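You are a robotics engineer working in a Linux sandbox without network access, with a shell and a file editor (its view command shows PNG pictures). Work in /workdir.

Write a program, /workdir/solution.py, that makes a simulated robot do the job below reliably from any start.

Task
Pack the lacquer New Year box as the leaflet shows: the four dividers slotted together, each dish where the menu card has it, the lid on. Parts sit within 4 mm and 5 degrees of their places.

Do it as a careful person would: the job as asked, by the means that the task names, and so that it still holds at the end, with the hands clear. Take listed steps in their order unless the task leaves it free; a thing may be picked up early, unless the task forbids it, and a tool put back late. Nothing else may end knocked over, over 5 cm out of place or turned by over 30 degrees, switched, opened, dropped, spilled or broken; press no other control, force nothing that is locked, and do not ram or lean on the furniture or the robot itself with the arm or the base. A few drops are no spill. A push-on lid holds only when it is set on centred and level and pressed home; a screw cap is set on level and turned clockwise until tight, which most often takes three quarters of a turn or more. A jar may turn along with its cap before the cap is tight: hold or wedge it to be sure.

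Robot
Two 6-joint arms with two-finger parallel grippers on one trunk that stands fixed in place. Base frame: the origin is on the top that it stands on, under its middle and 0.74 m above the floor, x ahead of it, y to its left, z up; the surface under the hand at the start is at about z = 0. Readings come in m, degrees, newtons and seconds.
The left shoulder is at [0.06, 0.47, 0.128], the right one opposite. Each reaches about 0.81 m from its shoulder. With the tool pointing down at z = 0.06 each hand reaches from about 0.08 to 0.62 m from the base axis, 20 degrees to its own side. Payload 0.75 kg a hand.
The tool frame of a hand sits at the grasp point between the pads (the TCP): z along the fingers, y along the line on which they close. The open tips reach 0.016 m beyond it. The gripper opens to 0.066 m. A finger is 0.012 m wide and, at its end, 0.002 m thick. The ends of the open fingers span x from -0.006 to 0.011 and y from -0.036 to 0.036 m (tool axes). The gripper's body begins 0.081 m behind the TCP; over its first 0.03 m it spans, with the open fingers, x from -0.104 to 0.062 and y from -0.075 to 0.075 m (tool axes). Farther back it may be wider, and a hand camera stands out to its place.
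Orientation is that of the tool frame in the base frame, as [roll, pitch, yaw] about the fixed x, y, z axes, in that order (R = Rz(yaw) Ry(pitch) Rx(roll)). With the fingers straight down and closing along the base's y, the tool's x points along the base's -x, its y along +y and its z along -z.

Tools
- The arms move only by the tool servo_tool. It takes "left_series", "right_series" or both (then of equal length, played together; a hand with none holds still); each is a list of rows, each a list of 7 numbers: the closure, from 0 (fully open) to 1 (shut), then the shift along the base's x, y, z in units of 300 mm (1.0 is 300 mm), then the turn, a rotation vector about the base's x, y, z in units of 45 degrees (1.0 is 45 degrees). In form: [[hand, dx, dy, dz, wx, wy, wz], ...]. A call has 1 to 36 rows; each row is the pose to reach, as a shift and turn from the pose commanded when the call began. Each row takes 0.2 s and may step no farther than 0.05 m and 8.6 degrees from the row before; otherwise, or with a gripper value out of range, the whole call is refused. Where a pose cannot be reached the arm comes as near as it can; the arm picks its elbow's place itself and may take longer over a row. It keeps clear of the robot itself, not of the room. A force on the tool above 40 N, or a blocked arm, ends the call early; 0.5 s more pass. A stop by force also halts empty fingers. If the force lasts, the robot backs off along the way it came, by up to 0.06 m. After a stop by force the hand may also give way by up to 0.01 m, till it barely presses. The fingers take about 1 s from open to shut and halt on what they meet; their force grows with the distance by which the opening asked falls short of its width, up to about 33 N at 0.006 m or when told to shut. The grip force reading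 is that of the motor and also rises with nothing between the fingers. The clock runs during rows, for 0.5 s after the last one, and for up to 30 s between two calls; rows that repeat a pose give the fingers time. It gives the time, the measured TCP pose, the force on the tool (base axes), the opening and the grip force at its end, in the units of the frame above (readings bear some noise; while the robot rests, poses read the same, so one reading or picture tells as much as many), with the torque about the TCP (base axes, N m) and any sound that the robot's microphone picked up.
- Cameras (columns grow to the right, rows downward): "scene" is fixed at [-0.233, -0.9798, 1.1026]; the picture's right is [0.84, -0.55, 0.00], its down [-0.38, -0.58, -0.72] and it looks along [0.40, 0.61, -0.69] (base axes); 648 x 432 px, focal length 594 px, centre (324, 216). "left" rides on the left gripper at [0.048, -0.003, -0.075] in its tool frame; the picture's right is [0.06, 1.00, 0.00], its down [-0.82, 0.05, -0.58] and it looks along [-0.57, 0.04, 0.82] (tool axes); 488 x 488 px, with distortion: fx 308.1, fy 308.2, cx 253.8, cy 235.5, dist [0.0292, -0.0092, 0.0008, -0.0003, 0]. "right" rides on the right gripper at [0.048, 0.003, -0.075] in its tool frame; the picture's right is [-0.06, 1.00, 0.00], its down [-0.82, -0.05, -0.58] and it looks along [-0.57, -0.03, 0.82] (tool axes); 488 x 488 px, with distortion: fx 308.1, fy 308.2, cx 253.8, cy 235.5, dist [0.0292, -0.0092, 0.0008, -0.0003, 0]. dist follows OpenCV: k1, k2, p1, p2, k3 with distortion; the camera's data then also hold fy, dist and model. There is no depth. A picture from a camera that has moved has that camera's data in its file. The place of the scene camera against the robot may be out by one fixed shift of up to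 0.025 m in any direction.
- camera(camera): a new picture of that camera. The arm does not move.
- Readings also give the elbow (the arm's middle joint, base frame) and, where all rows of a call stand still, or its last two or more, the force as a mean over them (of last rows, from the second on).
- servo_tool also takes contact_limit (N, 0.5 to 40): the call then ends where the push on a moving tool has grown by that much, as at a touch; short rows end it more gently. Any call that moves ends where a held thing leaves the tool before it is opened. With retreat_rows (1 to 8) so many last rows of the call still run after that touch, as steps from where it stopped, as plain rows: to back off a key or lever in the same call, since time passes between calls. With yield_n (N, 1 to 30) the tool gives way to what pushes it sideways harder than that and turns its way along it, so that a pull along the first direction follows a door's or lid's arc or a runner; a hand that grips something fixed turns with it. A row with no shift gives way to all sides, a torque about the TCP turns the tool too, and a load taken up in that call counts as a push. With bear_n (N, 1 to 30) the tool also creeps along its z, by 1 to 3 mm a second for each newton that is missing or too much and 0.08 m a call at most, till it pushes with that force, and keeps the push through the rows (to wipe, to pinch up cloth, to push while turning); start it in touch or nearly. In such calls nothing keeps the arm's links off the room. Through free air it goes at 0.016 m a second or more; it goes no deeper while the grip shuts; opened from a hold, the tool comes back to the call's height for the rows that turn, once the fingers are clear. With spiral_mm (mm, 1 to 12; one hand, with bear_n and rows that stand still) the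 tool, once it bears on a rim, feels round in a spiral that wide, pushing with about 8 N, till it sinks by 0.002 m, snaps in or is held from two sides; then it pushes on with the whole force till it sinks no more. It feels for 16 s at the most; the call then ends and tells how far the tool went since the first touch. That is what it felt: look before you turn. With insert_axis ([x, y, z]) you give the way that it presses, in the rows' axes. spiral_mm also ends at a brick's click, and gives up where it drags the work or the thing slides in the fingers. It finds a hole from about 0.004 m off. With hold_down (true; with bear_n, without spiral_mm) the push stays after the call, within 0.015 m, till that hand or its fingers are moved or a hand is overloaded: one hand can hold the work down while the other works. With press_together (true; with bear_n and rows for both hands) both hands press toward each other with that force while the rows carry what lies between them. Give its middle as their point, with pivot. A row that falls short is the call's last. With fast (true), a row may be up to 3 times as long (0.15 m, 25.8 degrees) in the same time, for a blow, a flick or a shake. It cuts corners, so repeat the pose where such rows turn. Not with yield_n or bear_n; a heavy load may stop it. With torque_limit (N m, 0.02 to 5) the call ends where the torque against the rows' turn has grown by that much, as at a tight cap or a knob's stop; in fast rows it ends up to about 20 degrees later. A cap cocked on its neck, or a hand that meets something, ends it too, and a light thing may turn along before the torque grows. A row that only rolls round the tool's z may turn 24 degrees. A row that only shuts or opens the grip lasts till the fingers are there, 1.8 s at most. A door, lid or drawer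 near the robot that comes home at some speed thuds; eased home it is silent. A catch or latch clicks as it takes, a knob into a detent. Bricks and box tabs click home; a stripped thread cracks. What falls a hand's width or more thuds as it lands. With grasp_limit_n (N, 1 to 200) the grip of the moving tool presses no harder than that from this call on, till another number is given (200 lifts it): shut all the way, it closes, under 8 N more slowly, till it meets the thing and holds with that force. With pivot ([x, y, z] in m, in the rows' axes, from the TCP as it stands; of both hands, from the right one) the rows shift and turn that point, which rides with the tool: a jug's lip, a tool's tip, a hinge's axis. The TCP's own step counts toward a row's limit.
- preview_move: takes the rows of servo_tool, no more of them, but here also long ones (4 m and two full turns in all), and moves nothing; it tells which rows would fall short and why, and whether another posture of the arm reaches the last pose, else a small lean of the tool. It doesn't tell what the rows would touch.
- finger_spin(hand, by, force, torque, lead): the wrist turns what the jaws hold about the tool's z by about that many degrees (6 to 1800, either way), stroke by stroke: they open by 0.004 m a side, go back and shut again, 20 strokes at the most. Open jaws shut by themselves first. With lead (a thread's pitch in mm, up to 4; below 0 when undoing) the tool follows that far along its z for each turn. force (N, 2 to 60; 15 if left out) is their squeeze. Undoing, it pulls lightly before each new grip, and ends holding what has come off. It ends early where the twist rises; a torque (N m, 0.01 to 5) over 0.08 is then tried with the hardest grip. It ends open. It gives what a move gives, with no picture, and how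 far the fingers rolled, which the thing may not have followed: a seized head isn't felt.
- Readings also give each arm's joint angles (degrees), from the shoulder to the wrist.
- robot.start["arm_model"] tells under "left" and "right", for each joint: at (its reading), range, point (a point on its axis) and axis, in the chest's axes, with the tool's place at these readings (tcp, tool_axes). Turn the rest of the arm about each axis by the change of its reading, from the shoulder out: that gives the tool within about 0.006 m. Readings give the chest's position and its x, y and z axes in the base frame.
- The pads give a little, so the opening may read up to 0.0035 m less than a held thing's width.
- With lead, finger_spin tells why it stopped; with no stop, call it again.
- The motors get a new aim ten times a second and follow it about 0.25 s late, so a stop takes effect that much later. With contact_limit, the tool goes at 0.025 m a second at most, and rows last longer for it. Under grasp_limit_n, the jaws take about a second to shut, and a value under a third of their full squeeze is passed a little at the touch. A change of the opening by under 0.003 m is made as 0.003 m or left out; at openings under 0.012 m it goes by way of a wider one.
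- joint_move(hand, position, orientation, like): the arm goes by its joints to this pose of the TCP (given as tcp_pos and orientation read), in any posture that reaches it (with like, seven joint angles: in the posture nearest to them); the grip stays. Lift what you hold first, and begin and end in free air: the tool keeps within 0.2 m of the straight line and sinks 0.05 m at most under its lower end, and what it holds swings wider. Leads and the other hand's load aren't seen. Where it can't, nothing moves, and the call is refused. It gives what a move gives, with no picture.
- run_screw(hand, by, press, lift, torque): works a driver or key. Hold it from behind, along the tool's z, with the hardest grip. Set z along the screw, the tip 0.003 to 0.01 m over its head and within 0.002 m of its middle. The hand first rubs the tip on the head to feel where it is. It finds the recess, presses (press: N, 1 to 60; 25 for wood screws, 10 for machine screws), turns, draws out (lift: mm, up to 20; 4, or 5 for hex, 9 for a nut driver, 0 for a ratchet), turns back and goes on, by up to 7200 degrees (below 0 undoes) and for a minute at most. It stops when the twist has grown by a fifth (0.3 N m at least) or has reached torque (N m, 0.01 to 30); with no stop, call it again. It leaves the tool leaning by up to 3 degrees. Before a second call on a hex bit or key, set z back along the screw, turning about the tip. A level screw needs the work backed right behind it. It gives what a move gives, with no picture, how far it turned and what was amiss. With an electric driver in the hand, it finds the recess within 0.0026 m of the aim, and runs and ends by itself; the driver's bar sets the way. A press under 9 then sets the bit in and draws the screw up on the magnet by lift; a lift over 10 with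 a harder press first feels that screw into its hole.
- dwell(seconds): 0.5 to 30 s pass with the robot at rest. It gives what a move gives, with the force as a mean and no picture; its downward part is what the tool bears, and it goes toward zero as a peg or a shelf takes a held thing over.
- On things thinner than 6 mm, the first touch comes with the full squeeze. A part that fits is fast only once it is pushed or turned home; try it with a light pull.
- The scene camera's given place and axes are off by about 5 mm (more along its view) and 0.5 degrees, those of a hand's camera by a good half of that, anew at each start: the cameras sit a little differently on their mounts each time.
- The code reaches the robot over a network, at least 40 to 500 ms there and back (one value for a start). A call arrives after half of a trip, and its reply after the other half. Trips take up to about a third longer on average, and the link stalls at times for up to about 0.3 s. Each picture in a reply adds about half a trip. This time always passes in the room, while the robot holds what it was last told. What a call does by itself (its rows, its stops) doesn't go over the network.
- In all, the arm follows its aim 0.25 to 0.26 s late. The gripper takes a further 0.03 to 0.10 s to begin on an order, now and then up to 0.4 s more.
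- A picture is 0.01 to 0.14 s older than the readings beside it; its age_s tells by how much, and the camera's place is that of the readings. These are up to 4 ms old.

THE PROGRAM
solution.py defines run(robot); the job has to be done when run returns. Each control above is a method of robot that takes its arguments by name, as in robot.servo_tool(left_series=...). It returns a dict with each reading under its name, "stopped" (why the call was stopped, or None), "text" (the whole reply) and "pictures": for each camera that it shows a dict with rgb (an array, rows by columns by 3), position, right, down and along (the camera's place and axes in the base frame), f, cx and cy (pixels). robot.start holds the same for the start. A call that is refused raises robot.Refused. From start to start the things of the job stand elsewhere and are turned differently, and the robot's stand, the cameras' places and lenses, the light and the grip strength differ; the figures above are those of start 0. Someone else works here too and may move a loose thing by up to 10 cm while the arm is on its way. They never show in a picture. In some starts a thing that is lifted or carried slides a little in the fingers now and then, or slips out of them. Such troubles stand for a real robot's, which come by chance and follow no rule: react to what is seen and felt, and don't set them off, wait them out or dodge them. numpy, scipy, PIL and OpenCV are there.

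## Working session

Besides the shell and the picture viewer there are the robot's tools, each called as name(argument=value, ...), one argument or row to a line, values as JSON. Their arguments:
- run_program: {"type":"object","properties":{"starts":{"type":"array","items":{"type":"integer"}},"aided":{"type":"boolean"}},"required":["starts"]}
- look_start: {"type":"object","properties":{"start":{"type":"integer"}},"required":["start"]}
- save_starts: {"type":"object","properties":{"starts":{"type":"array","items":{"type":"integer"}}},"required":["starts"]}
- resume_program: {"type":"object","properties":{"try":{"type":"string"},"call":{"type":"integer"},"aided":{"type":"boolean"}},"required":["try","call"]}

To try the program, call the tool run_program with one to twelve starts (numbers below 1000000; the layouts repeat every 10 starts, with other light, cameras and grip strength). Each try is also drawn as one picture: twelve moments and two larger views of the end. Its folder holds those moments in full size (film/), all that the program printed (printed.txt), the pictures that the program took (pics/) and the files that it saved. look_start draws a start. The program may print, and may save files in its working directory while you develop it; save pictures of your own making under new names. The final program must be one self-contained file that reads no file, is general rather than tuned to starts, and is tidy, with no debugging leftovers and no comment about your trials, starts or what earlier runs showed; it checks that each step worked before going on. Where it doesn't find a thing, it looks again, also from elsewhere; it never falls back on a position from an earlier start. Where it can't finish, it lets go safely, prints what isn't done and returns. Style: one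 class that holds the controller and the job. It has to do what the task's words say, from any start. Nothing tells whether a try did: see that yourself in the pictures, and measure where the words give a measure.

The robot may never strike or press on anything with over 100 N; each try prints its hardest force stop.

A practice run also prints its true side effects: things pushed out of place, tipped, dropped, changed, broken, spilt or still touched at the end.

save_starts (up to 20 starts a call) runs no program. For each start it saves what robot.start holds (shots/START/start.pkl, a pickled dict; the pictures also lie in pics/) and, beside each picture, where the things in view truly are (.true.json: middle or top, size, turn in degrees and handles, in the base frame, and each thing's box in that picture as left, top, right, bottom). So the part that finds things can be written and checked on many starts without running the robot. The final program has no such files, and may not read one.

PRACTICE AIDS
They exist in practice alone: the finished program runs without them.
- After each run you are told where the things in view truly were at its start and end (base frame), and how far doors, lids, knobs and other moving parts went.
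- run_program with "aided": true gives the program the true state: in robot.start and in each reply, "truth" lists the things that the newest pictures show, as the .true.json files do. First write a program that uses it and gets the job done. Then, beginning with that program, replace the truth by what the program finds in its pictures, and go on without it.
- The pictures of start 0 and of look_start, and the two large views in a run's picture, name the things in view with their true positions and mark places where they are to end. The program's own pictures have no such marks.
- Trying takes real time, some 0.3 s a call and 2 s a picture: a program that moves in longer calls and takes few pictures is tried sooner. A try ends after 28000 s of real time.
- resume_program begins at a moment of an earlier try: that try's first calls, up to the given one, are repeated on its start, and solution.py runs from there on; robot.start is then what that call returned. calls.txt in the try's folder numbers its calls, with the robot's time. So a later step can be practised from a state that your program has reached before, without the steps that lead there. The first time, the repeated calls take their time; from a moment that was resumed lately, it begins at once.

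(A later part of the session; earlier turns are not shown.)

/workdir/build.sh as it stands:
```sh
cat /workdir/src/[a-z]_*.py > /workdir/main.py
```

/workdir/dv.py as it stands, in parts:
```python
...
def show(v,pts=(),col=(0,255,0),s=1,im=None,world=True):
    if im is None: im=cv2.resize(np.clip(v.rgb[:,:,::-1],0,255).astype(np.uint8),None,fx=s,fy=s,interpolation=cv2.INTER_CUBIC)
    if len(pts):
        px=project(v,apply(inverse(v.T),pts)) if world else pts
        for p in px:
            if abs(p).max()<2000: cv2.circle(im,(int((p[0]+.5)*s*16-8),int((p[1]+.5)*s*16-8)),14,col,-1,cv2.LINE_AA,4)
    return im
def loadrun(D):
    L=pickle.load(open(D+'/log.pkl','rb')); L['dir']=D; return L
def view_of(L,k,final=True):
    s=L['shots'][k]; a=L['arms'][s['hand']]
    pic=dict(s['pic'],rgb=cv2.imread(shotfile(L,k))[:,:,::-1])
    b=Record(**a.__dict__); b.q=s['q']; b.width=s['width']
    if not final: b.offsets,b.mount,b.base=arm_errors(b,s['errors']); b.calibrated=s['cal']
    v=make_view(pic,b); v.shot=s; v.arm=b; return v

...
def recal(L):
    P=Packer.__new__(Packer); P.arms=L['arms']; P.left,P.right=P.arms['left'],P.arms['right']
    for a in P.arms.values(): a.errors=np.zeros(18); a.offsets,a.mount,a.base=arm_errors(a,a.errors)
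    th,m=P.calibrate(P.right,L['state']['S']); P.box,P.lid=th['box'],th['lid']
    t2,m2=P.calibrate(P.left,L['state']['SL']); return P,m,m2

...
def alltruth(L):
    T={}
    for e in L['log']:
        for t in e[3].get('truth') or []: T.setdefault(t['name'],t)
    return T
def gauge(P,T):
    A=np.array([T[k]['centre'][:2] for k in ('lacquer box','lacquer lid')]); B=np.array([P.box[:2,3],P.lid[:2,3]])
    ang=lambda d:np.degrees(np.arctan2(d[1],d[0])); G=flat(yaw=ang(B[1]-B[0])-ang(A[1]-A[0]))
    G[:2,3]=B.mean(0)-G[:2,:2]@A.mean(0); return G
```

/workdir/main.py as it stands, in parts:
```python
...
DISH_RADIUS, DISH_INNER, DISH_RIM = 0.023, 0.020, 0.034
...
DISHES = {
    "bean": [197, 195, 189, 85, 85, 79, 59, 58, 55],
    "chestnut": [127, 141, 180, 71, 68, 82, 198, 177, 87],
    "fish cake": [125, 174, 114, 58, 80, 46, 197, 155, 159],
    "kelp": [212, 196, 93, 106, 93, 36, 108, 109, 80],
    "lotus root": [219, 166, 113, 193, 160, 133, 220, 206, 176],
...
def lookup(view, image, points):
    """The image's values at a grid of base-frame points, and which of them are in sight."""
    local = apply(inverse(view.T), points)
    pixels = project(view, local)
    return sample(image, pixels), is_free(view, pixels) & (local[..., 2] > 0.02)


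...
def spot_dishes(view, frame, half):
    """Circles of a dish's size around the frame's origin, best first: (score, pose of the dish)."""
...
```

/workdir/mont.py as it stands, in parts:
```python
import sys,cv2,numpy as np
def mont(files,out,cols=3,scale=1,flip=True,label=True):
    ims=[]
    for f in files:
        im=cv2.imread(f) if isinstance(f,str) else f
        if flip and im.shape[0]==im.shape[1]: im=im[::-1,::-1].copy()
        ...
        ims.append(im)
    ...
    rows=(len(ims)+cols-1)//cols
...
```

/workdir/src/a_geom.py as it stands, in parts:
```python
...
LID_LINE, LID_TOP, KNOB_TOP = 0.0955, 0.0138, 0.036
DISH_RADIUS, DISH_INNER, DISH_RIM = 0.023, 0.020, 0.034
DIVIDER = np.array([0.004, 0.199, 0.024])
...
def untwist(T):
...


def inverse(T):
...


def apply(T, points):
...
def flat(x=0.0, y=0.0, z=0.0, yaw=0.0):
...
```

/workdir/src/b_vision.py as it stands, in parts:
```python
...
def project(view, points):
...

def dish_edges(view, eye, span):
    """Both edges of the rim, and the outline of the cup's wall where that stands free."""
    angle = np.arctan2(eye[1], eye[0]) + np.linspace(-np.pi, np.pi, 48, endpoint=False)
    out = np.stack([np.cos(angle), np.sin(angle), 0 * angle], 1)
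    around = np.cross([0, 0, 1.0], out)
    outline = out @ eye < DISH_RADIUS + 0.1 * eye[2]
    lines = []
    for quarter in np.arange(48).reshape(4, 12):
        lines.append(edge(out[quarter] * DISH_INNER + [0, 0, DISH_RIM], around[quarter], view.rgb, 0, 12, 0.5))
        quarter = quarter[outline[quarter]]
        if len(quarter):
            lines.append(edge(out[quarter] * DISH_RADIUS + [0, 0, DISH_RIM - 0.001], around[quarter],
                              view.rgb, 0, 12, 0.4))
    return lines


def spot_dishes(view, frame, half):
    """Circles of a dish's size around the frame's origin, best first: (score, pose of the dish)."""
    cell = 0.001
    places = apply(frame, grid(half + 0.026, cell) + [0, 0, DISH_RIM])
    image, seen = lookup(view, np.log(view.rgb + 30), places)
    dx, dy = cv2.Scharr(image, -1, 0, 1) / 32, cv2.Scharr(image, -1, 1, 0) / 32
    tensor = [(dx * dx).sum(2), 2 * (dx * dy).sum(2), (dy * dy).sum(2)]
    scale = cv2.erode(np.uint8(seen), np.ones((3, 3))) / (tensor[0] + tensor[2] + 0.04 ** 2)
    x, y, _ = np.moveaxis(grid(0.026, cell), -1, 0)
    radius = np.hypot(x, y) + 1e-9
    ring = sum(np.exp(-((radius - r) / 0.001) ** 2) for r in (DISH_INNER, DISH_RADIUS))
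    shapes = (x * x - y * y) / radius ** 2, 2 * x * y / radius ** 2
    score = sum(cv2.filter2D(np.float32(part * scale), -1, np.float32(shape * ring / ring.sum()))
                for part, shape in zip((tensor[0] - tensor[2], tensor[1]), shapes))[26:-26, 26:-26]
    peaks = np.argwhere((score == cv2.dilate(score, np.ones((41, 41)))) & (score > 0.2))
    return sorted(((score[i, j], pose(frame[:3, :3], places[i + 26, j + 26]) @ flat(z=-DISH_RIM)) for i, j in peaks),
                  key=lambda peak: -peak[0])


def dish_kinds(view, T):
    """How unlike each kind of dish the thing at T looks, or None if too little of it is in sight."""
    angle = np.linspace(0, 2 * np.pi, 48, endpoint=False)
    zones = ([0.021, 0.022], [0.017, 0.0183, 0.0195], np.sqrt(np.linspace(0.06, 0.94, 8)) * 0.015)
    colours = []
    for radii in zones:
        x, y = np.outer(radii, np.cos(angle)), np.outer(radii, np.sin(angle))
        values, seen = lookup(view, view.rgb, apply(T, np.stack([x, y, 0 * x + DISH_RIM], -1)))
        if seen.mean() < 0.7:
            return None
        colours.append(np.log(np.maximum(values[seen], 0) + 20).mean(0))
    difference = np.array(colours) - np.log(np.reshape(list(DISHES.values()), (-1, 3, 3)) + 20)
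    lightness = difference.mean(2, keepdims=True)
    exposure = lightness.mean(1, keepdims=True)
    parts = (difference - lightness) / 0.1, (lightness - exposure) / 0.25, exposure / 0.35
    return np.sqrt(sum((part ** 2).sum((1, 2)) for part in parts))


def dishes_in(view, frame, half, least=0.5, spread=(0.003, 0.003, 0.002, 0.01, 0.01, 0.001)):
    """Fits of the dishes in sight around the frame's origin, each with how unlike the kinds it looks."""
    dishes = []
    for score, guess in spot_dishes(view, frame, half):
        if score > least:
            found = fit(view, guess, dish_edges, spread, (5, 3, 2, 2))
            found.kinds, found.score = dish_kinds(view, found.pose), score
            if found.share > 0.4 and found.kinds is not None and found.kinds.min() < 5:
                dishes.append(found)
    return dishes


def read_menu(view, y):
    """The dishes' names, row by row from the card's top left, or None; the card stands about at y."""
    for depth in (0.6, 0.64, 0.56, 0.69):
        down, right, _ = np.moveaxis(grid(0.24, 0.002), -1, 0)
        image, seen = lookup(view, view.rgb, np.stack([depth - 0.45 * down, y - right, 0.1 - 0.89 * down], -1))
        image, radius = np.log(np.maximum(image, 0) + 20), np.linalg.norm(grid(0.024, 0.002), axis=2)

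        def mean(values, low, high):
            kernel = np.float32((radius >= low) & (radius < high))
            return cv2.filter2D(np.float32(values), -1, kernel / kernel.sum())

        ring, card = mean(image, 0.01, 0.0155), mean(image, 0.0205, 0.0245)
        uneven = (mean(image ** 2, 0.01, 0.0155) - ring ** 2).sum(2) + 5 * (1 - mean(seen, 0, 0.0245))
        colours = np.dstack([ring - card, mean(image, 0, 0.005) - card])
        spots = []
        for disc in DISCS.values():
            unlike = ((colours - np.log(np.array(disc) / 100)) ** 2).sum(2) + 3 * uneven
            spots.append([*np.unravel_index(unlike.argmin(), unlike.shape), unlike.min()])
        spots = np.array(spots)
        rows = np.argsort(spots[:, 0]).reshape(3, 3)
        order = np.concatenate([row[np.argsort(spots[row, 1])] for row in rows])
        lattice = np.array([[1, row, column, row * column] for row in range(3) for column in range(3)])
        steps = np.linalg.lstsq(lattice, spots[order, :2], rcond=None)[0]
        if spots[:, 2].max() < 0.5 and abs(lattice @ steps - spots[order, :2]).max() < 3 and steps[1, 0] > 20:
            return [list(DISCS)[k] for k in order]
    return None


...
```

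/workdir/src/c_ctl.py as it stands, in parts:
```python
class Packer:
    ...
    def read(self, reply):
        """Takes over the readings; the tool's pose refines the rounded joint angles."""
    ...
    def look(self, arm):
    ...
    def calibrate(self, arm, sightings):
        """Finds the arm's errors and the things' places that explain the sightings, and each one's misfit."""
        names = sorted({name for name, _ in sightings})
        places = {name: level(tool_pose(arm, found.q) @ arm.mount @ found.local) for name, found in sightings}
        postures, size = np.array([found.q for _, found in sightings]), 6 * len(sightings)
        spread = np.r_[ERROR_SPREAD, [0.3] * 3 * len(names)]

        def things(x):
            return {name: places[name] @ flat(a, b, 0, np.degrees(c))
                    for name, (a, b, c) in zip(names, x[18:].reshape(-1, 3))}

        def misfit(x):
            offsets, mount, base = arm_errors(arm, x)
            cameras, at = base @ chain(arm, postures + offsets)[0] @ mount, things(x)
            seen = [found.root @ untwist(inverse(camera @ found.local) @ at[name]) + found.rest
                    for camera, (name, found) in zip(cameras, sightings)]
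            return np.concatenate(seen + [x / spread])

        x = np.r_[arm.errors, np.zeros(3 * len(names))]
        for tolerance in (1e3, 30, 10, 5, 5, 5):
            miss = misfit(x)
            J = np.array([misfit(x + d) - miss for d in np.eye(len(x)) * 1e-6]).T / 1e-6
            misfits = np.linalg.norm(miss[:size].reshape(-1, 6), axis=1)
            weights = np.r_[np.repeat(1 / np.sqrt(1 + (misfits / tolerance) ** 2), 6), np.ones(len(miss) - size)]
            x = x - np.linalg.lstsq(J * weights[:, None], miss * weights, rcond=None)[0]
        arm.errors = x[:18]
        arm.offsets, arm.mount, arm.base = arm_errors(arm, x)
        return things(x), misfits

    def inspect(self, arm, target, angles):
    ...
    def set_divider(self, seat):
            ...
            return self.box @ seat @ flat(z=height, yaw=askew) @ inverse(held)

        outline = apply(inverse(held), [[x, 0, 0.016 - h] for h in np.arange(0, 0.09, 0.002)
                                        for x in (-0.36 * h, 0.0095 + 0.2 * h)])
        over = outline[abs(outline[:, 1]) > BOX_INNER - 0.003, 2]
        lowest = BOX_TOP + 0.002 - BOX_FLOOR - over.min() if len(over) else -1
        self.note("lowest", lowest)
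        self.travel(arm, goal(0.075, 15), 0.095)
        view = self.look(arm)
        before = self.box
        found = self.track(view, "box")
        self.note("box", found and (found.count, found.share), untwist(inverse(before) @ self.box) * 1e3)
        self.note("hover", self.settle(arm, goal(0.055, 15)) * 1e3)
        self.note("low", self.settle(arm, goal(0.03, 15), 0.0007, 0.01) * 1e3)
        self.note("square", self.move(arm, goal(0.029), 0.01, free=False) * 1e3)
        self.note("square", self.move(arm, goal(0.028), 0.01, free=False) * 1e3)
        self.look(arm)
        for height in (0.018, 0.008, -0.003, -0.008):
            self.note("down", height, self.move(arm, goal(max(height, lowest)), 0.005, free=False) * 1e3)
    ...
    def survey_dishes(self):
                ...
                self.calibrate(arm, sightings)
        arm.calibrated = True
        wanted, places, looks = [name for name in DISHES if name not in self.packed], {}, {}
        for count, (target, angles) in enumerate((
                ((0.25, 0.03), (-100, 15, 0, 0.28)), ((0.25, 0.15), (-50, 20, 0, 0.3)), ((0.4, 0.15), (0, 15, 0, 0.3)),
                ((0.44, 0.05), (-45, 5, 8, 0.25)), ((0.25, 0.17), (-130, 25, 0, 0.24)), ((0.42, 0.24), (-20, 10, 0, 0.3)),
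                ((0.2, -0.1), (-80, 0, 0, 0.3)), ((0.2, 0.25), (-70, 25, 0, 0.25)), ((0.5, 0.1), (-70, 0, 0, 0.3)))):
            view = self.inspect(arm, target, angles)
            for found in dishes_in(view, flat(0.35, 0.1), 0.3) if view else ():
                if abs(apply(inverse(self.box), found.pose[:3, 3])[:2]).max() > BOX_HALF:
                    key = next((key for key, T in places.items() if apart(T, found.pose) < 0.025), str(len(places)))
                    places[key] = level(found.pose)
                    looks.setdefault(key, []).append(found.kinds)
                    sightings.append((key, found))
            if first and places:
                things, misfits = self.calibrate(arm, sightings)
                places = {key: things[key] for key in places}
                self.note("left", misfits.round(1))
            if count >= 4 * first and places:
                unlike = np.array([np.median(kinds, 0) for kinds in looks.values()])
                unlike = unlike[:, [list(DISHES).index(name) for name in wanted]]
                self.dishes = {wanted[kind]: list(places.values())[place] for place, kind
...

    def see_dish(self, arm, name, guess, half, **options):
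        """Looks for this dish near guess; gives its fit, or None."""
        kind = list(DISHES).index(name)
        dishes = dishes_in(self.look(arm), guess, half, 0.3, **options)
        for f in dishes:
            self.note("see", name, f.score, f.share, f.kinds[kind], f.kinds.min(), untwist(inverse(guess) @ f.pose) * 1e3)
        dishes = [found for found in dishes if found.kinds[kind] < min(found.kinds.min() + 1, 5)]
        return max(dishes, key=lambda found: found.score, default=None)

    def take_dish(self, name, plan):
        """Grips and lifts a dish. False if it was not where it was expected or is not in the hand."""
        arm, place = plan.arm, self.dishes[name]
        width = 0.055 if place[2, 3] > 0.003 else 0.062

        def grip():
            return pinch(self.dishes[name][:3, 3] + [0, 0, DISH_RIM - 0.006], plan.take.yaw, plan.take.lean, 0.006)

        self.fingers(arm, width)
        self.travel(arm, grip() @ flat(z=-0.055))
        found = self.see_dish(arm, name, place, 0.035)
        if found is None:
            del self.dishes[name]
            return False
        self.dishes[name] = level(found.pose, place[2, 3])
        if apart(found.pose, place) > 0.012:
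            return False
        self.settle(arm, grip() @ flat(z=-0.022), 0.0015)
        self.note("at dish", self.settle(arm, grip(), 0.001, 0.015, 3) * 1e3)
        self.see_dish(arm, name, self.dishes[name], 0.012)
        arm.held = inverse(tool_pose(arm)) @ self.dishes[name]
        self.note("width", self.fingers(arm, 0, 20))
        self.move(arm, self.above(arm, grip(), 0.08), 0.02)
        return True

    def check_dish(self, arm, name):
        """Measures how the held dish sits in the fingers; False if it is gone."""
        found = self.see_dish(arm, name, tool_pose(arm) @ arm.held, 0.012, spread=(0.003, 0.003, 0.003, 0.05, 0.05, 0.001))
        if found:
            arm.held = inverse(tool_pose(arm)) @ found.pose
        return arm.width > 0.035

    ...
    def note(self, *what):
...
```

resume_program(
  try="013_start22",
  call=213,
  aided=true,
)

```text
start 22: the program crashed; ended at 413 s after 116 calls; force stops 0; side effects: none; picture: runs/014_start22/film.png
truly, at the start (base frame, m): lacquer box middle [0.387, -0.134, 0.026], turned -78.0 degrees; gold divider middle [0.188, -0.426, 0.017], turned -95.0 degrees; black divider middle [0.248, -0.431, 0.017], turned -95.0 degrees; gold divider middle [0.218, -0.429, 0.017], turned -95.0 degrees; black divider middle [0.278, -0.434, 0.017], turned -95.0 degrees; bean dish middle [0.34, 0.034, 0.019], turned -101.0 degrees; chestnut dish middle [0.25, 0.229, 0.019], turned -88.0 degrees; pea dish middle [0.448, 0.12, 0.019], turned -26.0 degrees; fish cake dish middle [0.213, 0.04, 0.019], turned 4.0 degrees; prawn dish middle [0.423, 0.214, 0.019], turned 81.0 degrees; omelette dish middle [0.18, 0.113, 0.019], turned 77.0 degrees; kelp dish middle [0.48, 0.041, 0.019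], turned 141.0 degrees; lotus root dish middle [0.341, 0.214, 0.019], turned -145.0 degrees; roe dish middle [0.318, 0.119, 0.019], turned -142.0 degrees; lacquer lid middle [0.445, -0.441, 0.018], turned -89.0 degrees; leaflet middle [0.641, -0.054, 0.133], turned -91.0 degrees
truly, at the end (base frame, m): lacquer box middle [0.387, -0.134, 0.026], turned -78.0 degrees; gold divider middle [0.421, -0.126, 0.018], turned 102.0 degrees; black divider middle [0.38, -0.1, 0.018], turned -168.0 degrees; gold divider middle [0.354, -0.14, 0.018], turned -78.0 degrees; black divider middle [0.394, -0.167, 0.018], turned -168.0 degrees; bean dish middle [0.34, 0.034, 0.019], turned -101.0 degrees; chestnut dish middle [0.25, 0.229, 0.019], turned -88.0 degrees; pea dish middle [0.448, 0.12, 0.019], turned -26.0 degrees; fish cake dish middle [0.213, 0.04, 0.019], turned 4.0 degrees; prawn dish middle [0.423, 0.214, 0.019], turned 81.0 degrees; omelette dish middle [0.18, 0.113, 0.019], turned 77.0 degrees; kelp dish middle [0.48, 0.041, 0.019], turned 141.0 degrees; lotus root dish middle [0.341, 0.214, 0.019], turned -145.0 degrees; roe dish middle [0.318, 0.119, 0.019], turned -142.0 degrees; lacquer lid middle [0.445, -0.441, 0.018], turned -89.0 degrees; divider rack middle [0.231, -0.43, 0.008], turned -95.0 degrees
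Traceback (most recent call last):
  File "solution.py", line 11, in run
    try: job(s)
         ~~~^^^
  File "solution.py", line 8, in job
    s.pack_dish(s.menu[k],flat(*CELLS[k])); show_truth(s,s.menu[k]); s.mark('dish%d'%k)
    ~~~~~~~~~~~^^^^^^^^^^^^^^^^^^^^^^^^^^^
  File "/workdir/main.py", line 1085, in pack_dish
    raise Trouble("the %s dish is not in its cell" % name)
main.Trouble: the roe dish is not in its cell
```

```bash
cd /workdir; cut -c1-170 runs/014*/out.txt | head -70; grep -E "TRUE|plan|NOTE" runs/014*/out.txt | cut -c1-200 | tail -n +4| head -40
```

```text
222 left [1.  0.7 0.6 2.  1.9 2.  2.4]
224 left [1.5 1.4 1.3 2.1 1.6 3.1 2.7 1.2 1.  2.1 1.5 2.5 5.3]
226 left [1.8 1.4 1.5 2.6 1.9 3.  4.1 1.2 1.2 1.6 1.5 2.1 5.9 1.9 1.9 1.6 2.6 2.5]
228 left [1.3 1.  2.7 2.1 1.5 3.4 4.8 1.2 1.  1.2 2.  1.9 6.7 2.2 2.2 1.5 2.4 2.2 2.6 3.5 2.2]
230 left [1.6 1.5 2.4 2.2 1.8 4.4 4.1 1.9 1.6 1.9 2.3 2.6 5.2 2.3 4.5 2.6 2.3 3.5 2.9 4.2 2.4 2.1 5.7 2.4 1.6]
dq [ 0.03  0.99 -0.46  3.96  1.25  2.72] mount [ 3.14 -1.04 -0.77  0.15  0.61 -0.01] base [-0.    0.    7.06  0.11 -0.27 -0.01]
MARK dishes 230 t=321
bean [325.7   23.65] [0.34, 0.034, 0.019]
fish cake [199.08  32.27] [0.213, 0.04, 0.019]
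omelette [169.5 106.7] [0.18, 0.113, 0.019]
roe [306.19 108.33] [0.318, 0.119, 0.019]
chestnut [239.97 221.11] [0.25, 0.229, 0.019]
pea [436.   106.94] [0.448, 0.12, 0.019]
kelp [465.79  27.39] [0.48, 0.041, 0.019]
prawn [412.64 200.67] [0.423, 0.214, 0.019]
lotus root [330.84 202.45] [0.341, 0.214, 0.019]
242 plan roe right [0.31 0.11] [ 0.48 -0.19] -25 (72, np.float64(21.7)) (-33, np.float64(3.8))
246 see roe 0.7969 0.5195 0.8931 0.8931 [22.58  8.17 -1.44 -6.52  3.31  0.  ]
250 plan roe left [0.33 0.12] [ 0.19 -0.06] 0 (-48, np.float64(25.8)) (-78, np.float64(27.1))
254 see roe 0.8121 0.6154 1.7496 1.7496 [-22.88  -8.46  -4.69   3.46   0.79  -0.  ]
267 plan roe right [0.31 0.11] [ 0.48 -0.19] -25 (72, np.float64(21.7)) (-33, np.float64(3.8))
271 see roe 0.791 0.5195 0.7366 0.7366 [23.23  8.25 -1.7  -8.75 -0.41  0.  ]
275 plan roe left [0.33 0.12] [ 0.19 -0.06] 0 (-48, np.float64(26.0)) (-78, np.float64(27.1))
279 see roe 0.8271 0.6854 1.5492 1.5492 [-23.15  -7.88  -3.39   2.48   0.26  -0.  ]
292 plan roe right [0.31 0.11] [ 0.48 -0.19] -25 (72, np.float64(21.7)) (-33, np.float64(3.8))
296 see roe 0.7941 0.5455 0.7932 0.7932 [23.28  7.88 -1.64 -6.79 -0.59  0.  ]
300 plan roe left [0.33 0.12] [ 0.19 -0.06] 0 (-48, np.float64(26.0)) (-78, np.float64(27.1))
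304 see roe 0.818 0.4286 0.9015 0.9015 [-23.34  -7.82   0.     0.69   0.82  -0.  ]
317 plan roe right [0.31 0.11] [ 0.48 -0.19] -25 (72, np.float64(21.7)) (-33, np.float64(3.8))
321 see roe 0.8046 0.4805 0.9685 0.9685 [23.33  8.68 -1.63 -5.41  0.2  -0.  ]
325 plan roe left [0.33 0.12] [ 0.19 -0.06] 0 (-48, np.float64(25.4)) (-78, np.float64(27.1))
329 see roe 0.8081 0.4382 1.084 1.084 [-23.42  -8.58   0.17  -0.02   2.06   0.  ]
275 plan roe left [0.33 0.12] [ 0.19 -0.06] 0 (-48, np.float64(26.0)) (-78, np.float64(27.1))
292 plan roe right [0.31 0.11] [ 0.48 -0.19] -25 (72, np.float64(21.7)) (-33, np.float64(3.8))
300 plan roe left [0.33 0.12] [ 0.19 -0.06] 0 (-48, np.float64(26.0)) (-78, np.float64(27.1))
317 plan roe right [0.31 0.11] [ 0.48 -0.19] -25 (72, np.float64(21.7)) (-33, np.float64(3.8))
325 plan roe left [0.33 0.12] [ 0.19 -0.06] 0 (-48, np.float64(25.4)) (-78, np.float64(27.1))
```

```bash
cd /workdir; python3 - <<'E'
p='src/c_ctl.py'; s=open(p).read()
s=s.replace('''        return things(x), misfits
''','''        shift = self.box @ inverse(things(x)["box"]) if arm is self.left else np.eye(4)
        arm.base = shift @ arm.base
        return {name: shift @ T for name, T in things(x).items()}, misfits
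''')
open(p,'w').write(s)
E
sh build.sh; cat > an22.py <<'E'
from dv import *
L=loadrun('runs/014_start22'); ims=[]
for k,s in enumerate(L['shots']):
    if s['n'] in (246,254,304):
        v=view_of(L,k)
        for f in dishes_in(v,flat(.3,.11),.1,.4):
            c=project(v,apply(inverse(v.T)@f.pose,[0,0,DISH_RIM]))
            if not(100<c[0]<390 and 100<c[1]<420): continue
            S=4; im=show(v,f.pixels,(0,0,255),S,world=False)
            a=np.linspace(0,6.28,40); 
            for r,z in((DISH_INNER,DISH_RIM),(DISH_RADIUS,DISH_RIM-.001)): im=show(v,apply(f.pose,np.c_[r*np.cos(a),r*np.sin(a),0*a+z]),(0,255,0),S,im)
            ims.append(cv2.getRectSubPix(im,(600,600),(float(c[0]*S),float(c[1]*S))))
mont(ims[:3],'v/a.png',3,.85)
E
python3 an22.py
```

```text
(no output)
```

View /workdir/v/a.png

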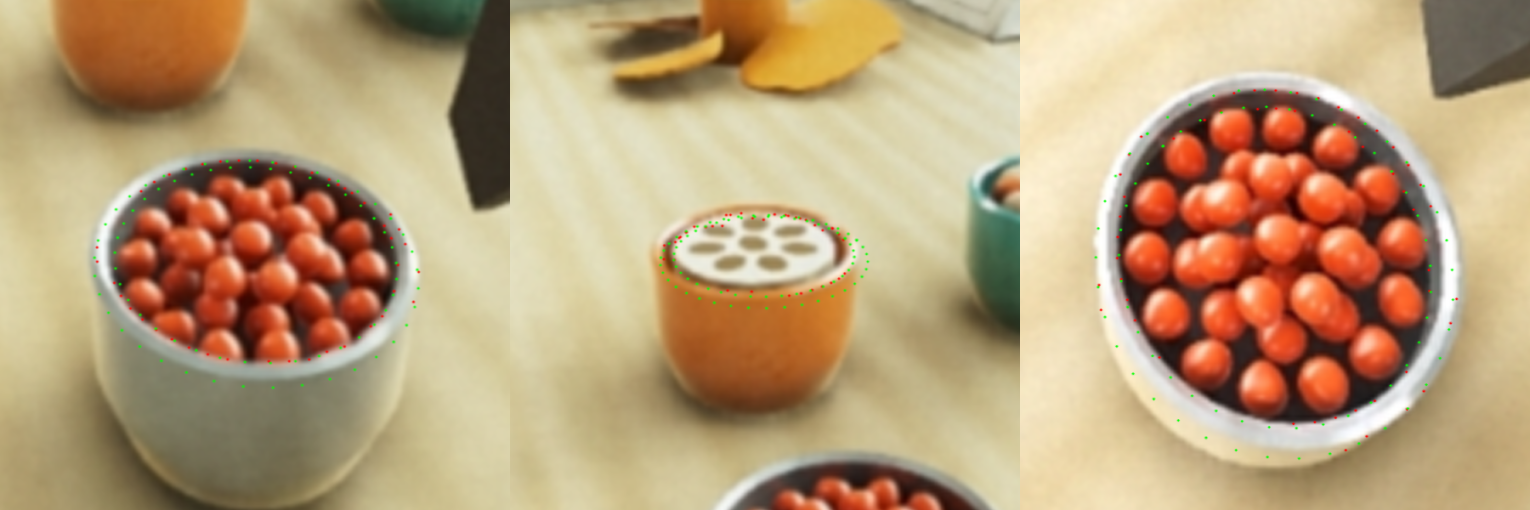

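```bash
cd /workdir; cat > an23.py <<'E'
from dv import *
import main
S=[]
for r in (20,21,23,24,26,28):
    L=loadrun('runs/009_start%d'%r); P,m,m2=recal(L); T=alltruth(L); G=gauge(P,T)
    D={k[:-5]:apply(G,t['centre'])[:2] for k,t in T.items() if k.endswith(' dish')}
    for k in (16,17):
        v=view_of(L,k)
        for sc,g in spot_dishes(v,flat(.35,.1),.27):
            if sc>.6:
                n,d=min(((n,np.linalg.norm(p-g[:2,3])) for n,p in D.items()),key=lambda a:a[1])
                if d<.01: S.append((v,g,n,D[n],r,k))
print(len(S)); pickle.dump(S,open('dishset.pkl','wb'))
# unrolled rim: angle (0 = near side) by offset along the contour normal
ims=[]
for n in DISHES:
    c=[s for s in S if s[2]==n]; c.sort(key=lambda s:np.linalg.norm(s[0].T[:3,3]-s[1][:3,3]))
    for v,g,_,_,_,_ in c[:2]:
        eye=apply(inverse(g),v.T[:3,3]); a=np.arctan2(eye[1],eye[0])+np.linspace(-np.pi,np.pi,240)
        out=np.c_[np.cos(a),np.sin(a),0*a]; c0=out*.0215+[0,0,.0328]; nn=np.cross(np.cross([0,0,1],out),eye-c0); nn/=np.linalg.norm(nn,axis=1)[:,None]
        pts=c0[None]+nn[None]*np.linspace(.005,-.005,101)[:,None,None]
        im=np.clip(lookup(v,v.rgb,apply(g,pts))[0],0,255).astype(np.uint8)[:,:,::-1].copy(); im[[35,65],::4]=(0,255,0); ims.append(im)
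mont(ims,'v/a.png',4,1.5,False)
E
python3 an23.py
```

```text
53
```

View /workdir/v/a.png

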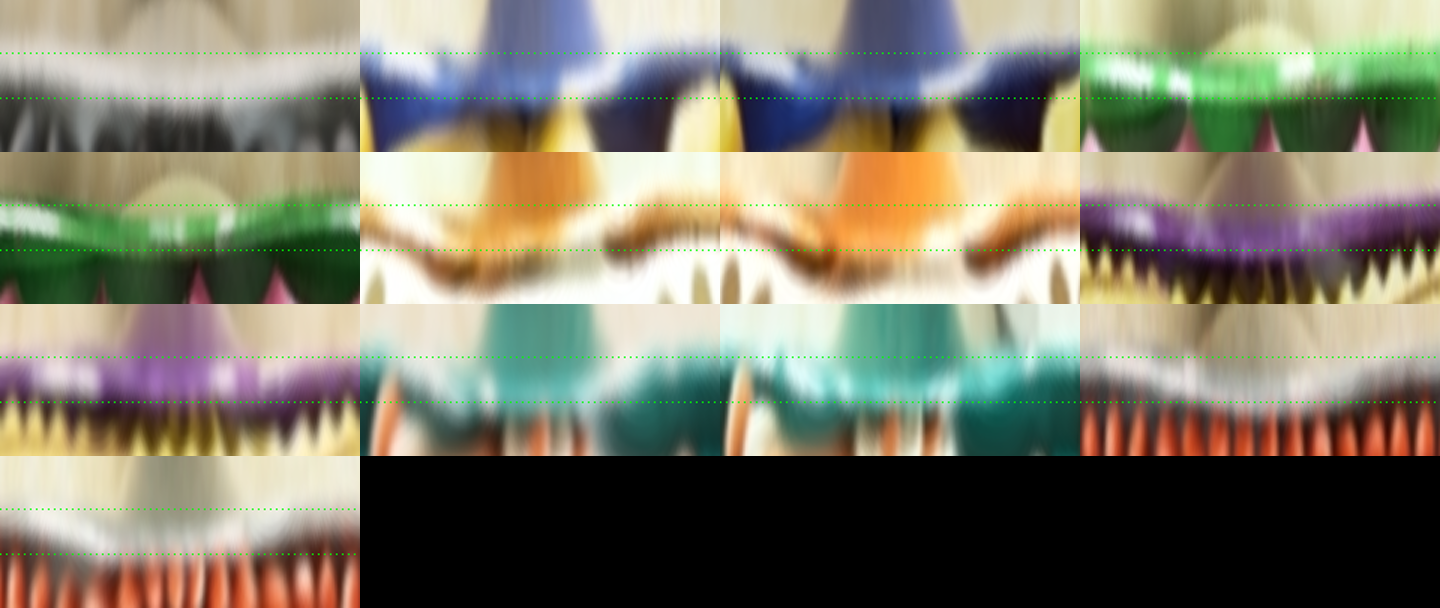

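```bash
cd /workdir; python3 - <<'E'
p='src/a_geom.py'; s=open(p).read()
s=s.replace("0.023, 0.020, 0.034","0.023, 0.0205, 0.034")
open(p,'w').write(s)
p='src/b_vision.py'; s=open(p).read()
i=s.index('def dish_edges'); j=s.index('def spot_dishes')
s=s[:i]+s[j:]
i=s.index('    peaks = np.argwhere((score == cv2.dilate'); j=s.index('def dish_kinds')
s=s[:i]+'''    dishes = []
    for i, j in np.argwhere(((score == cv2.dilate(score, np.ones((41, 41)))) & (score > least))[1:-1, 1:-1]) + 1:
        a, b, c = np.array([score[i - 1:i + 2, j], score[i, j - 1:j + 2]]).T
        T = frame @ flat(*(np.array([i, j]) - len(score) // 2 + (a - c) / (2 * (a - 2 * b + c) - 1e-9)) * cell)
        kinds = dish_kinds(view, T)
        if kinds is not None and kinds.min() < 5:
            dishes.append(Record(pose=T, score=score[i, j], kinds=kinds))
    return dishes


def bearing(view, T):
    """A dish seen at T, as a sighting that tells only the direction to the middle of its rim."""
    local, rim = inverse(view.T) @ T, np.array([0, 0, DISH_RIM])
    ray = rim - inverse(local)[:3, 3]
    across = np.cross(np.eye(3), ray / np.linalg.norm(ray)) / 0.0007
    root = np.vstack([across @ np.hstack([np.eye(3), -np.cross(np.eye(3), rim)]), np.zeros((3, 6))])
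    return Record(q=view.q, local=local, root=root, rest=np.zeros(6))


'''+s[j:]
s=s.replace('''def spot_dishes(view, frame, half):
    """Circles of a dish's size around the frame's origin, best first: (score, pose of the dish)."""''','''def spot_dishes(view, frame, half, least):
    """The dishes that stand on the frame's plane, around its origin: circles of the right size and colours."""''')
i=s.index('def dishes_in'); j=s.index('def read_menu')
s=s[:i]+s[j:]
open(p,'w').write(s)
p='src/c_ctl.py'; s=open(p).read()
s=s.replace("dishes_in(view, flat(0.35, 0.1), 0.3)","spot_dishes(view, flat(0.35, 0.1), 0.3, 0.5)")
s=s.replace("sightings.append((key, found))","sightings.append((key, bearing(view, found.pose)))")
s=s.replace('''    def see_dish(self, arm, name, guess, half, **options):''','''    def see_dish(self, arm, name, guess, half, heights=(0,)):''')
s=s.replace('''        dishes = dishes_in(self.look(arm), guess, half, 0.3, **options)
''','''        view = self.look(arm)
        dishes = [found for z in heights for found in spot_dishes(view, guess @ flat(z=z), half, 0.3)]
''')
s=s.replace('''        for f in dishes:
            self.note("see", name, f.score, f.share,''','''        for f in sorted(dishes, key=lambda f: -f.score)[:1]:
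            self.note("see", name, f.score,''').replace("untwist(inverse(guess) @ f.pose) * 1e3)","untwist(inverse(guess) @ f.pose)[:3] * 1e3)")
s=s.replace("0.012, spread=(0.003, 0.003, 0.003, 0.05, 0.05, 0.001))","0.012, np.arange(-0.008, 0.007, 0.002))")
s=s.replace("self.see_dish(arm, name, self.dishes[name], 0.012)","self.see_dish(arm, name, self.dishes[name], 0.012, np.arange(-0.008, 0.007, 0.002))")
open(p,'w').write(s)
E
sh build.sh; python3 -c "
import numpy as np
w=np.array([.1,.2,.3]); r=np.array([0,0,1.]); print(np.cross(w,r), -np.cross(np.eye(3),r)@w, np.cross(np.eye(3),r)@w)"
```

```text
[ 0.2 -0.1  0. ] [ 0.2 -0.1  0. ] [-0.2  0.1  0. ]
```

resume_program(
  try="013_start22",
  call=213,
  aided=true,
)

```text
start 22: the program crashed; ended at 646 s after 346 calls; force stops 0; side effects: none; picture: runs/015_start22/film.png
truly, at the start (base frame, m): lacquer box middle [0.387, -0.134, 0.026], turned -78.0 degrees; gold divider middle [0.188, -0.426, 0.017], turned -95.0 degrees; black divider middle [0.248, -0.431, 0.017], turned -95.0 degrees; gold divider middle [0.218, -0.429, 0.017], turned -95.0 degrees; black divider middle [0.278, -0.434, 0.017], turned -95.0 degrees; bean dish middle [0.34, 0.034, 0.019], turned -101.0 degrees; chestnut dish middle [0.25, 0.229, 0.019], turned -88.0 degrees; pea dish middle [0.448, 0.12, 0.019], turned -26.0 degrees; fish cake dish middle [0.213, 0.04, 0.019], turned 4.0 degrees; prawn dish middle [0.423, 0.214, 0.019], turned 81.0 degrees; omelette dish middle [0.18, 0.113, 0.019], turned 77.0 degrees; kelp dish middle [0.48, 0.041, 0.019], turned 141.0 degrees; lotus root dish middle [0.341, 0.214, 0.019], turned -145.0 degrees; roe dish middle [0.318, 0.119, 0.019], turned -142.0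 degrees; lacquer lid middle [0.445, -0.441, 0.018], turned -89.0 degrees; leaflet middle [0.641, -0.054, 0.133], turned -91.0 degrees
truly, at the end (base frame, m): lacquer box middle [0.388, -0.134, 0.026], turned -78.0 degrees; gold divider middle [0.421, -0.127, 0.018], turned 102.0 degrees; black divider middle [0.381, -0.101, 0.018], turned -168.0 degrees; gold divider middle [0.355, -0.141, 0.018], turned -78.0 degrees; black divider middle [0.395, -0.167, 0.018], turned -168.0 degrees; bean dish middle [0.34, 0.034, 0.019], turned -101.0 degrees; chestnut dish middle [0.25, 0.229, 0.019], turned -88.0 degrees; pea dish middle [0.448, 0.12, 0.019], turned -26.0 degrees; fish cake dish middle [0.213, 0.04, 0.019], turned 4.0 degrees; prawn dish middle [0.423, 0.214, 0.019], turned 81.0 degrees; omelette dish middle [0.18, 0.113, 0.019], turned 77.0 degrees; kelp dish middle [0.48, 0.041, 0.019], turned 141.0 degrees; lotus root dish middle [0.457, -0.12, 0.025], turned -68.0 degrees; roe dish middle [0.469, -0.184, 0.025], turned 83.0 degrees; lacquer lid middle [0.445, -0.441, 0.018], turned -89.0 degrees; leaflet middle [0.641, -0.054, 0.133], turned -91.0 degrees
Traceback (most recent call last):
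  File "solution.py", line 11, in run
    try: job(s)
         ~~~^^^
  File "solution.py", line 8, in job
    s.pack_dish(s.menu[k],flat(*CELLS[k])); show_truth(s,s.menu[k]); s.mark('dish%d'%k)
    ~~~~~~~~~~~^^^^^^^^^^^^^^^^^^^^^^^^^^^
  File "/workdir/main.py", line 1074, in pack_dish
    raise Trouble("the %s dish is not in its cell" % name)
main.Trouble: the lotus root dish is not in its cell
```

```bash
cd /workdir; cut -c1-170 runs/015*/out.txt | head -52; grep -E "TRUE|plan|NOTE" runs/015*/out.txt | cut -c1-200 | tail -n +4| head -40
```

```text
222 left [0.8 0.7 0.5 0.  0.  0.  0. ]
224 left [0.8 0.6 0.5 0.5 0.  0.1 0.3 0.5 0.  0.1 0.4 0.  0. ]
226 left [0.9 0.6 0.8 0.5 0.  0.1 0.2 0.6 0.  0.2 0.5 0.4 0.  0.1 0.3 0.  0.  0.4]
228 left [1.  0.7 1.  0.5 0.  0.2 0.3 0.5 0.  0.1 0.4 0.2 0.8 0.1 0.3 0.  0.  0.3 0.  0.1 0.7]
230 left [1.  0.8 1.1 0.4 0.2 0.5 0.1 0.7 0.3 0.2 0.4 0.3 0.7 0.1 0.2 0.1 0.  0.4 0.  0.1 0.6 0.2 0.3 0.3 0.7 0.1]
dq [-0.02  0.17  0.13  3.99  1.29  2.86] mount [ 3.44 -1.18 -1.61  0.14  0.39 -0.01] base [ 0.09  0.03  3.22  0.43 -0.46  0.01]
MARK dishes 230 t=321
omelette [188.77 112.29] [0.18, 0.113, 0.019]
fish cake [221.54  38.81] [0.213, 0.04, 0.019]
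roe [326.8  117.27] [0.318, 0.119, 0.019]
bean [347.94  33.04] [0.34, 0.034, 0.019]
chestnut [258.05 227.76] [0.25, 0.229, 0.019]
pea [456.23 118.21] [0.448, 0.12, 0.019]
kelp [488.92  38.88] [0.48, 0.041, 0.019]
lotus root [349.02 212.79] [0.341, 0.214, 0.019]
prawn [431.22 212.44] [0.423, 0.214, 0.019]
232 plan roe left [0.33 0.12] [ 0.19 -0.05] 0 (-48, np.float64(28.6)) (-78, np.float64(26.3))
236 see roe 0.8584 0.9918 0.9918 [-0.67  0.3   0.  ]
240 at dish [-0.6   0.18  0.62  1.23  1.12  3.96]
241 see roe 0.8293 1.6893 1.6893 [-0.2  -0.09  0.  ]
242 width 0.0447
244 see roe 0.5637 1.9338 1.9338 [ 1.02 -0.67 -2.  ]
248 see roe 0.5474 1.9699 1.9699 [-0.66  0.74  2.  ]
253 over [ 0.6   0.24  1.3  -2.12 -2.66 -2.24]
254 down [ 0.94  1.13 -3.21  5.76 -1.45  2.76]
259 see roe 0.8507 1.6314 1.6314 [-0.44 -1.12  0.  ]
269 plan roe right [ 0.19 -0.05] [ 0.48 -0.19] -25 (72, np.float64(29.4)) (-33, np.float64(3.8))
273 see roe 0.8356 1.2324 1.2324 [0.91 0.47 0.  ]
276 at dish [ 0.56 -0.09 -0.76  1.65 -4.43 -1.26]
277 see roe 0.82 1.5319 1.5319 [-0.33  0.08  0.  ]
278 width 0.045
280 see roe 0.534 1.4726 1.4726 [-0.1   0.04  0.  ]
284 see roe 0.5174 1.1701 1.1701 [-0.31  0.17  0.  ]
288 over [-0.03  0.34  0.17  0.11 -2.36  0.11]
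289 down [-0.13 -0.24 -3.03  4.78  1.69  0.27]
294 see roe 0.9173 0.978 0.978 [1.98 0.71 0.  ]
   TRUE roe dish [ 69.81 -65.96  25.  ] 161 tilt 0 [0.006, 0.043]
MARK dish2 294 t=390
298 plan lotus root left [0.35 0.21] [ 0.19 -0.05] 0 (-48, np.float64(18.8)) (-78, np.float64(26.3))
302 see lotus root 0.8462 2.3307 2.3307 [-1.11  0.18  0.  ]
306 at dish [-0.27  0.05  0.18  0.99 -1.26  2.23]
307 see lotus root 0.8742 4.6358 4.6358 [ 4.78 -2.27 -6.  ]
308 width 0.0447
310 see lotus root 0.693 3.8938 3.8938 [ 4.16 -2.07 -8.  ]
314 see lotus root 0.7185 3.0152 3.0152 [ 1.71 -2.89 -6.  ]
320 over [-0.1  -0.22 -0.36  6.17  3.89  1.87]
321 down [-1.1   0.34  0.7   0.54  3.   -2.63]
326 see lotus root 0.8443 2.6327 2.6327 [-3.55  8.33  0.  ]
331 plan lotus root right [ 0.19 -0.04] [ 0.46 -0.12] 0 (72, np.float64(21.3)) (177, np.float64(6.1))
335 see lotus root 0.8545 2.844 2.844 [ 0.5 -0.2  0. ]
339 at dish [ 0.73  0.    0.35  3.5  -2.33 -1.25]
340 see lotus root 0.9012 4.7597 4.7597 [ 2.71  5.62 -8.  ]
298 plan lotus root left [0.35 0.21] [ 0.19 -0.05] 0 (-48, np.float64(18.8)) (-78, np.float64(26.3))
331 plan lotus root right [ 0.19 -0.04] [ 0.46 -0.12] 0 (72, np.float64(21.3)) (177, np.float64(6.1))
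362 plan lotus root right [ 0.47 -0.12] [ 0.46 -0.12] 0 (-168, np.float64(4.2)) (-168, np.float64(7.4))
395 plan lotus root right [ 0.47 -0.12] [ 0.46 -0.12] 0 (-168, np.float64(5.0)) (-168, np.float64(7.4))
424 plan lotus root right [ 0.47 -0.12] [ 0.46 -0.12] 0 (-168, np.float64(6.1)) (-168, np.float64(7.4))
458 plan lotus root right [ 0.47 -0.12] [ 0.46 -0.12] 0 (-168, np.float64(6.1)) (-168, np.float64(7.4))
494 plan lotus root right [ 0.47 -0.12] [ 0.46 -0.12] 0 (-168, np.float64(6.5)) (-168, np.float64(7.4))
528 plan lotus root right [ 0.47 -0.12] [ 0.46 -0.12] 0 (-168, np.float64(5.0)) (-168, np.float64(7.4))
```

```bash
cd /workdir; D=runs/015_start22; python3 mont.py v/a.png 4 0.8 $D/s236_l.png $D/s241_l.png $D/s244_l.png $D/s284_r.png $D/s294_r.png $D/s307_l.png $D/s310_l.png $D/s335_r.png
```

```text
(no output)
```

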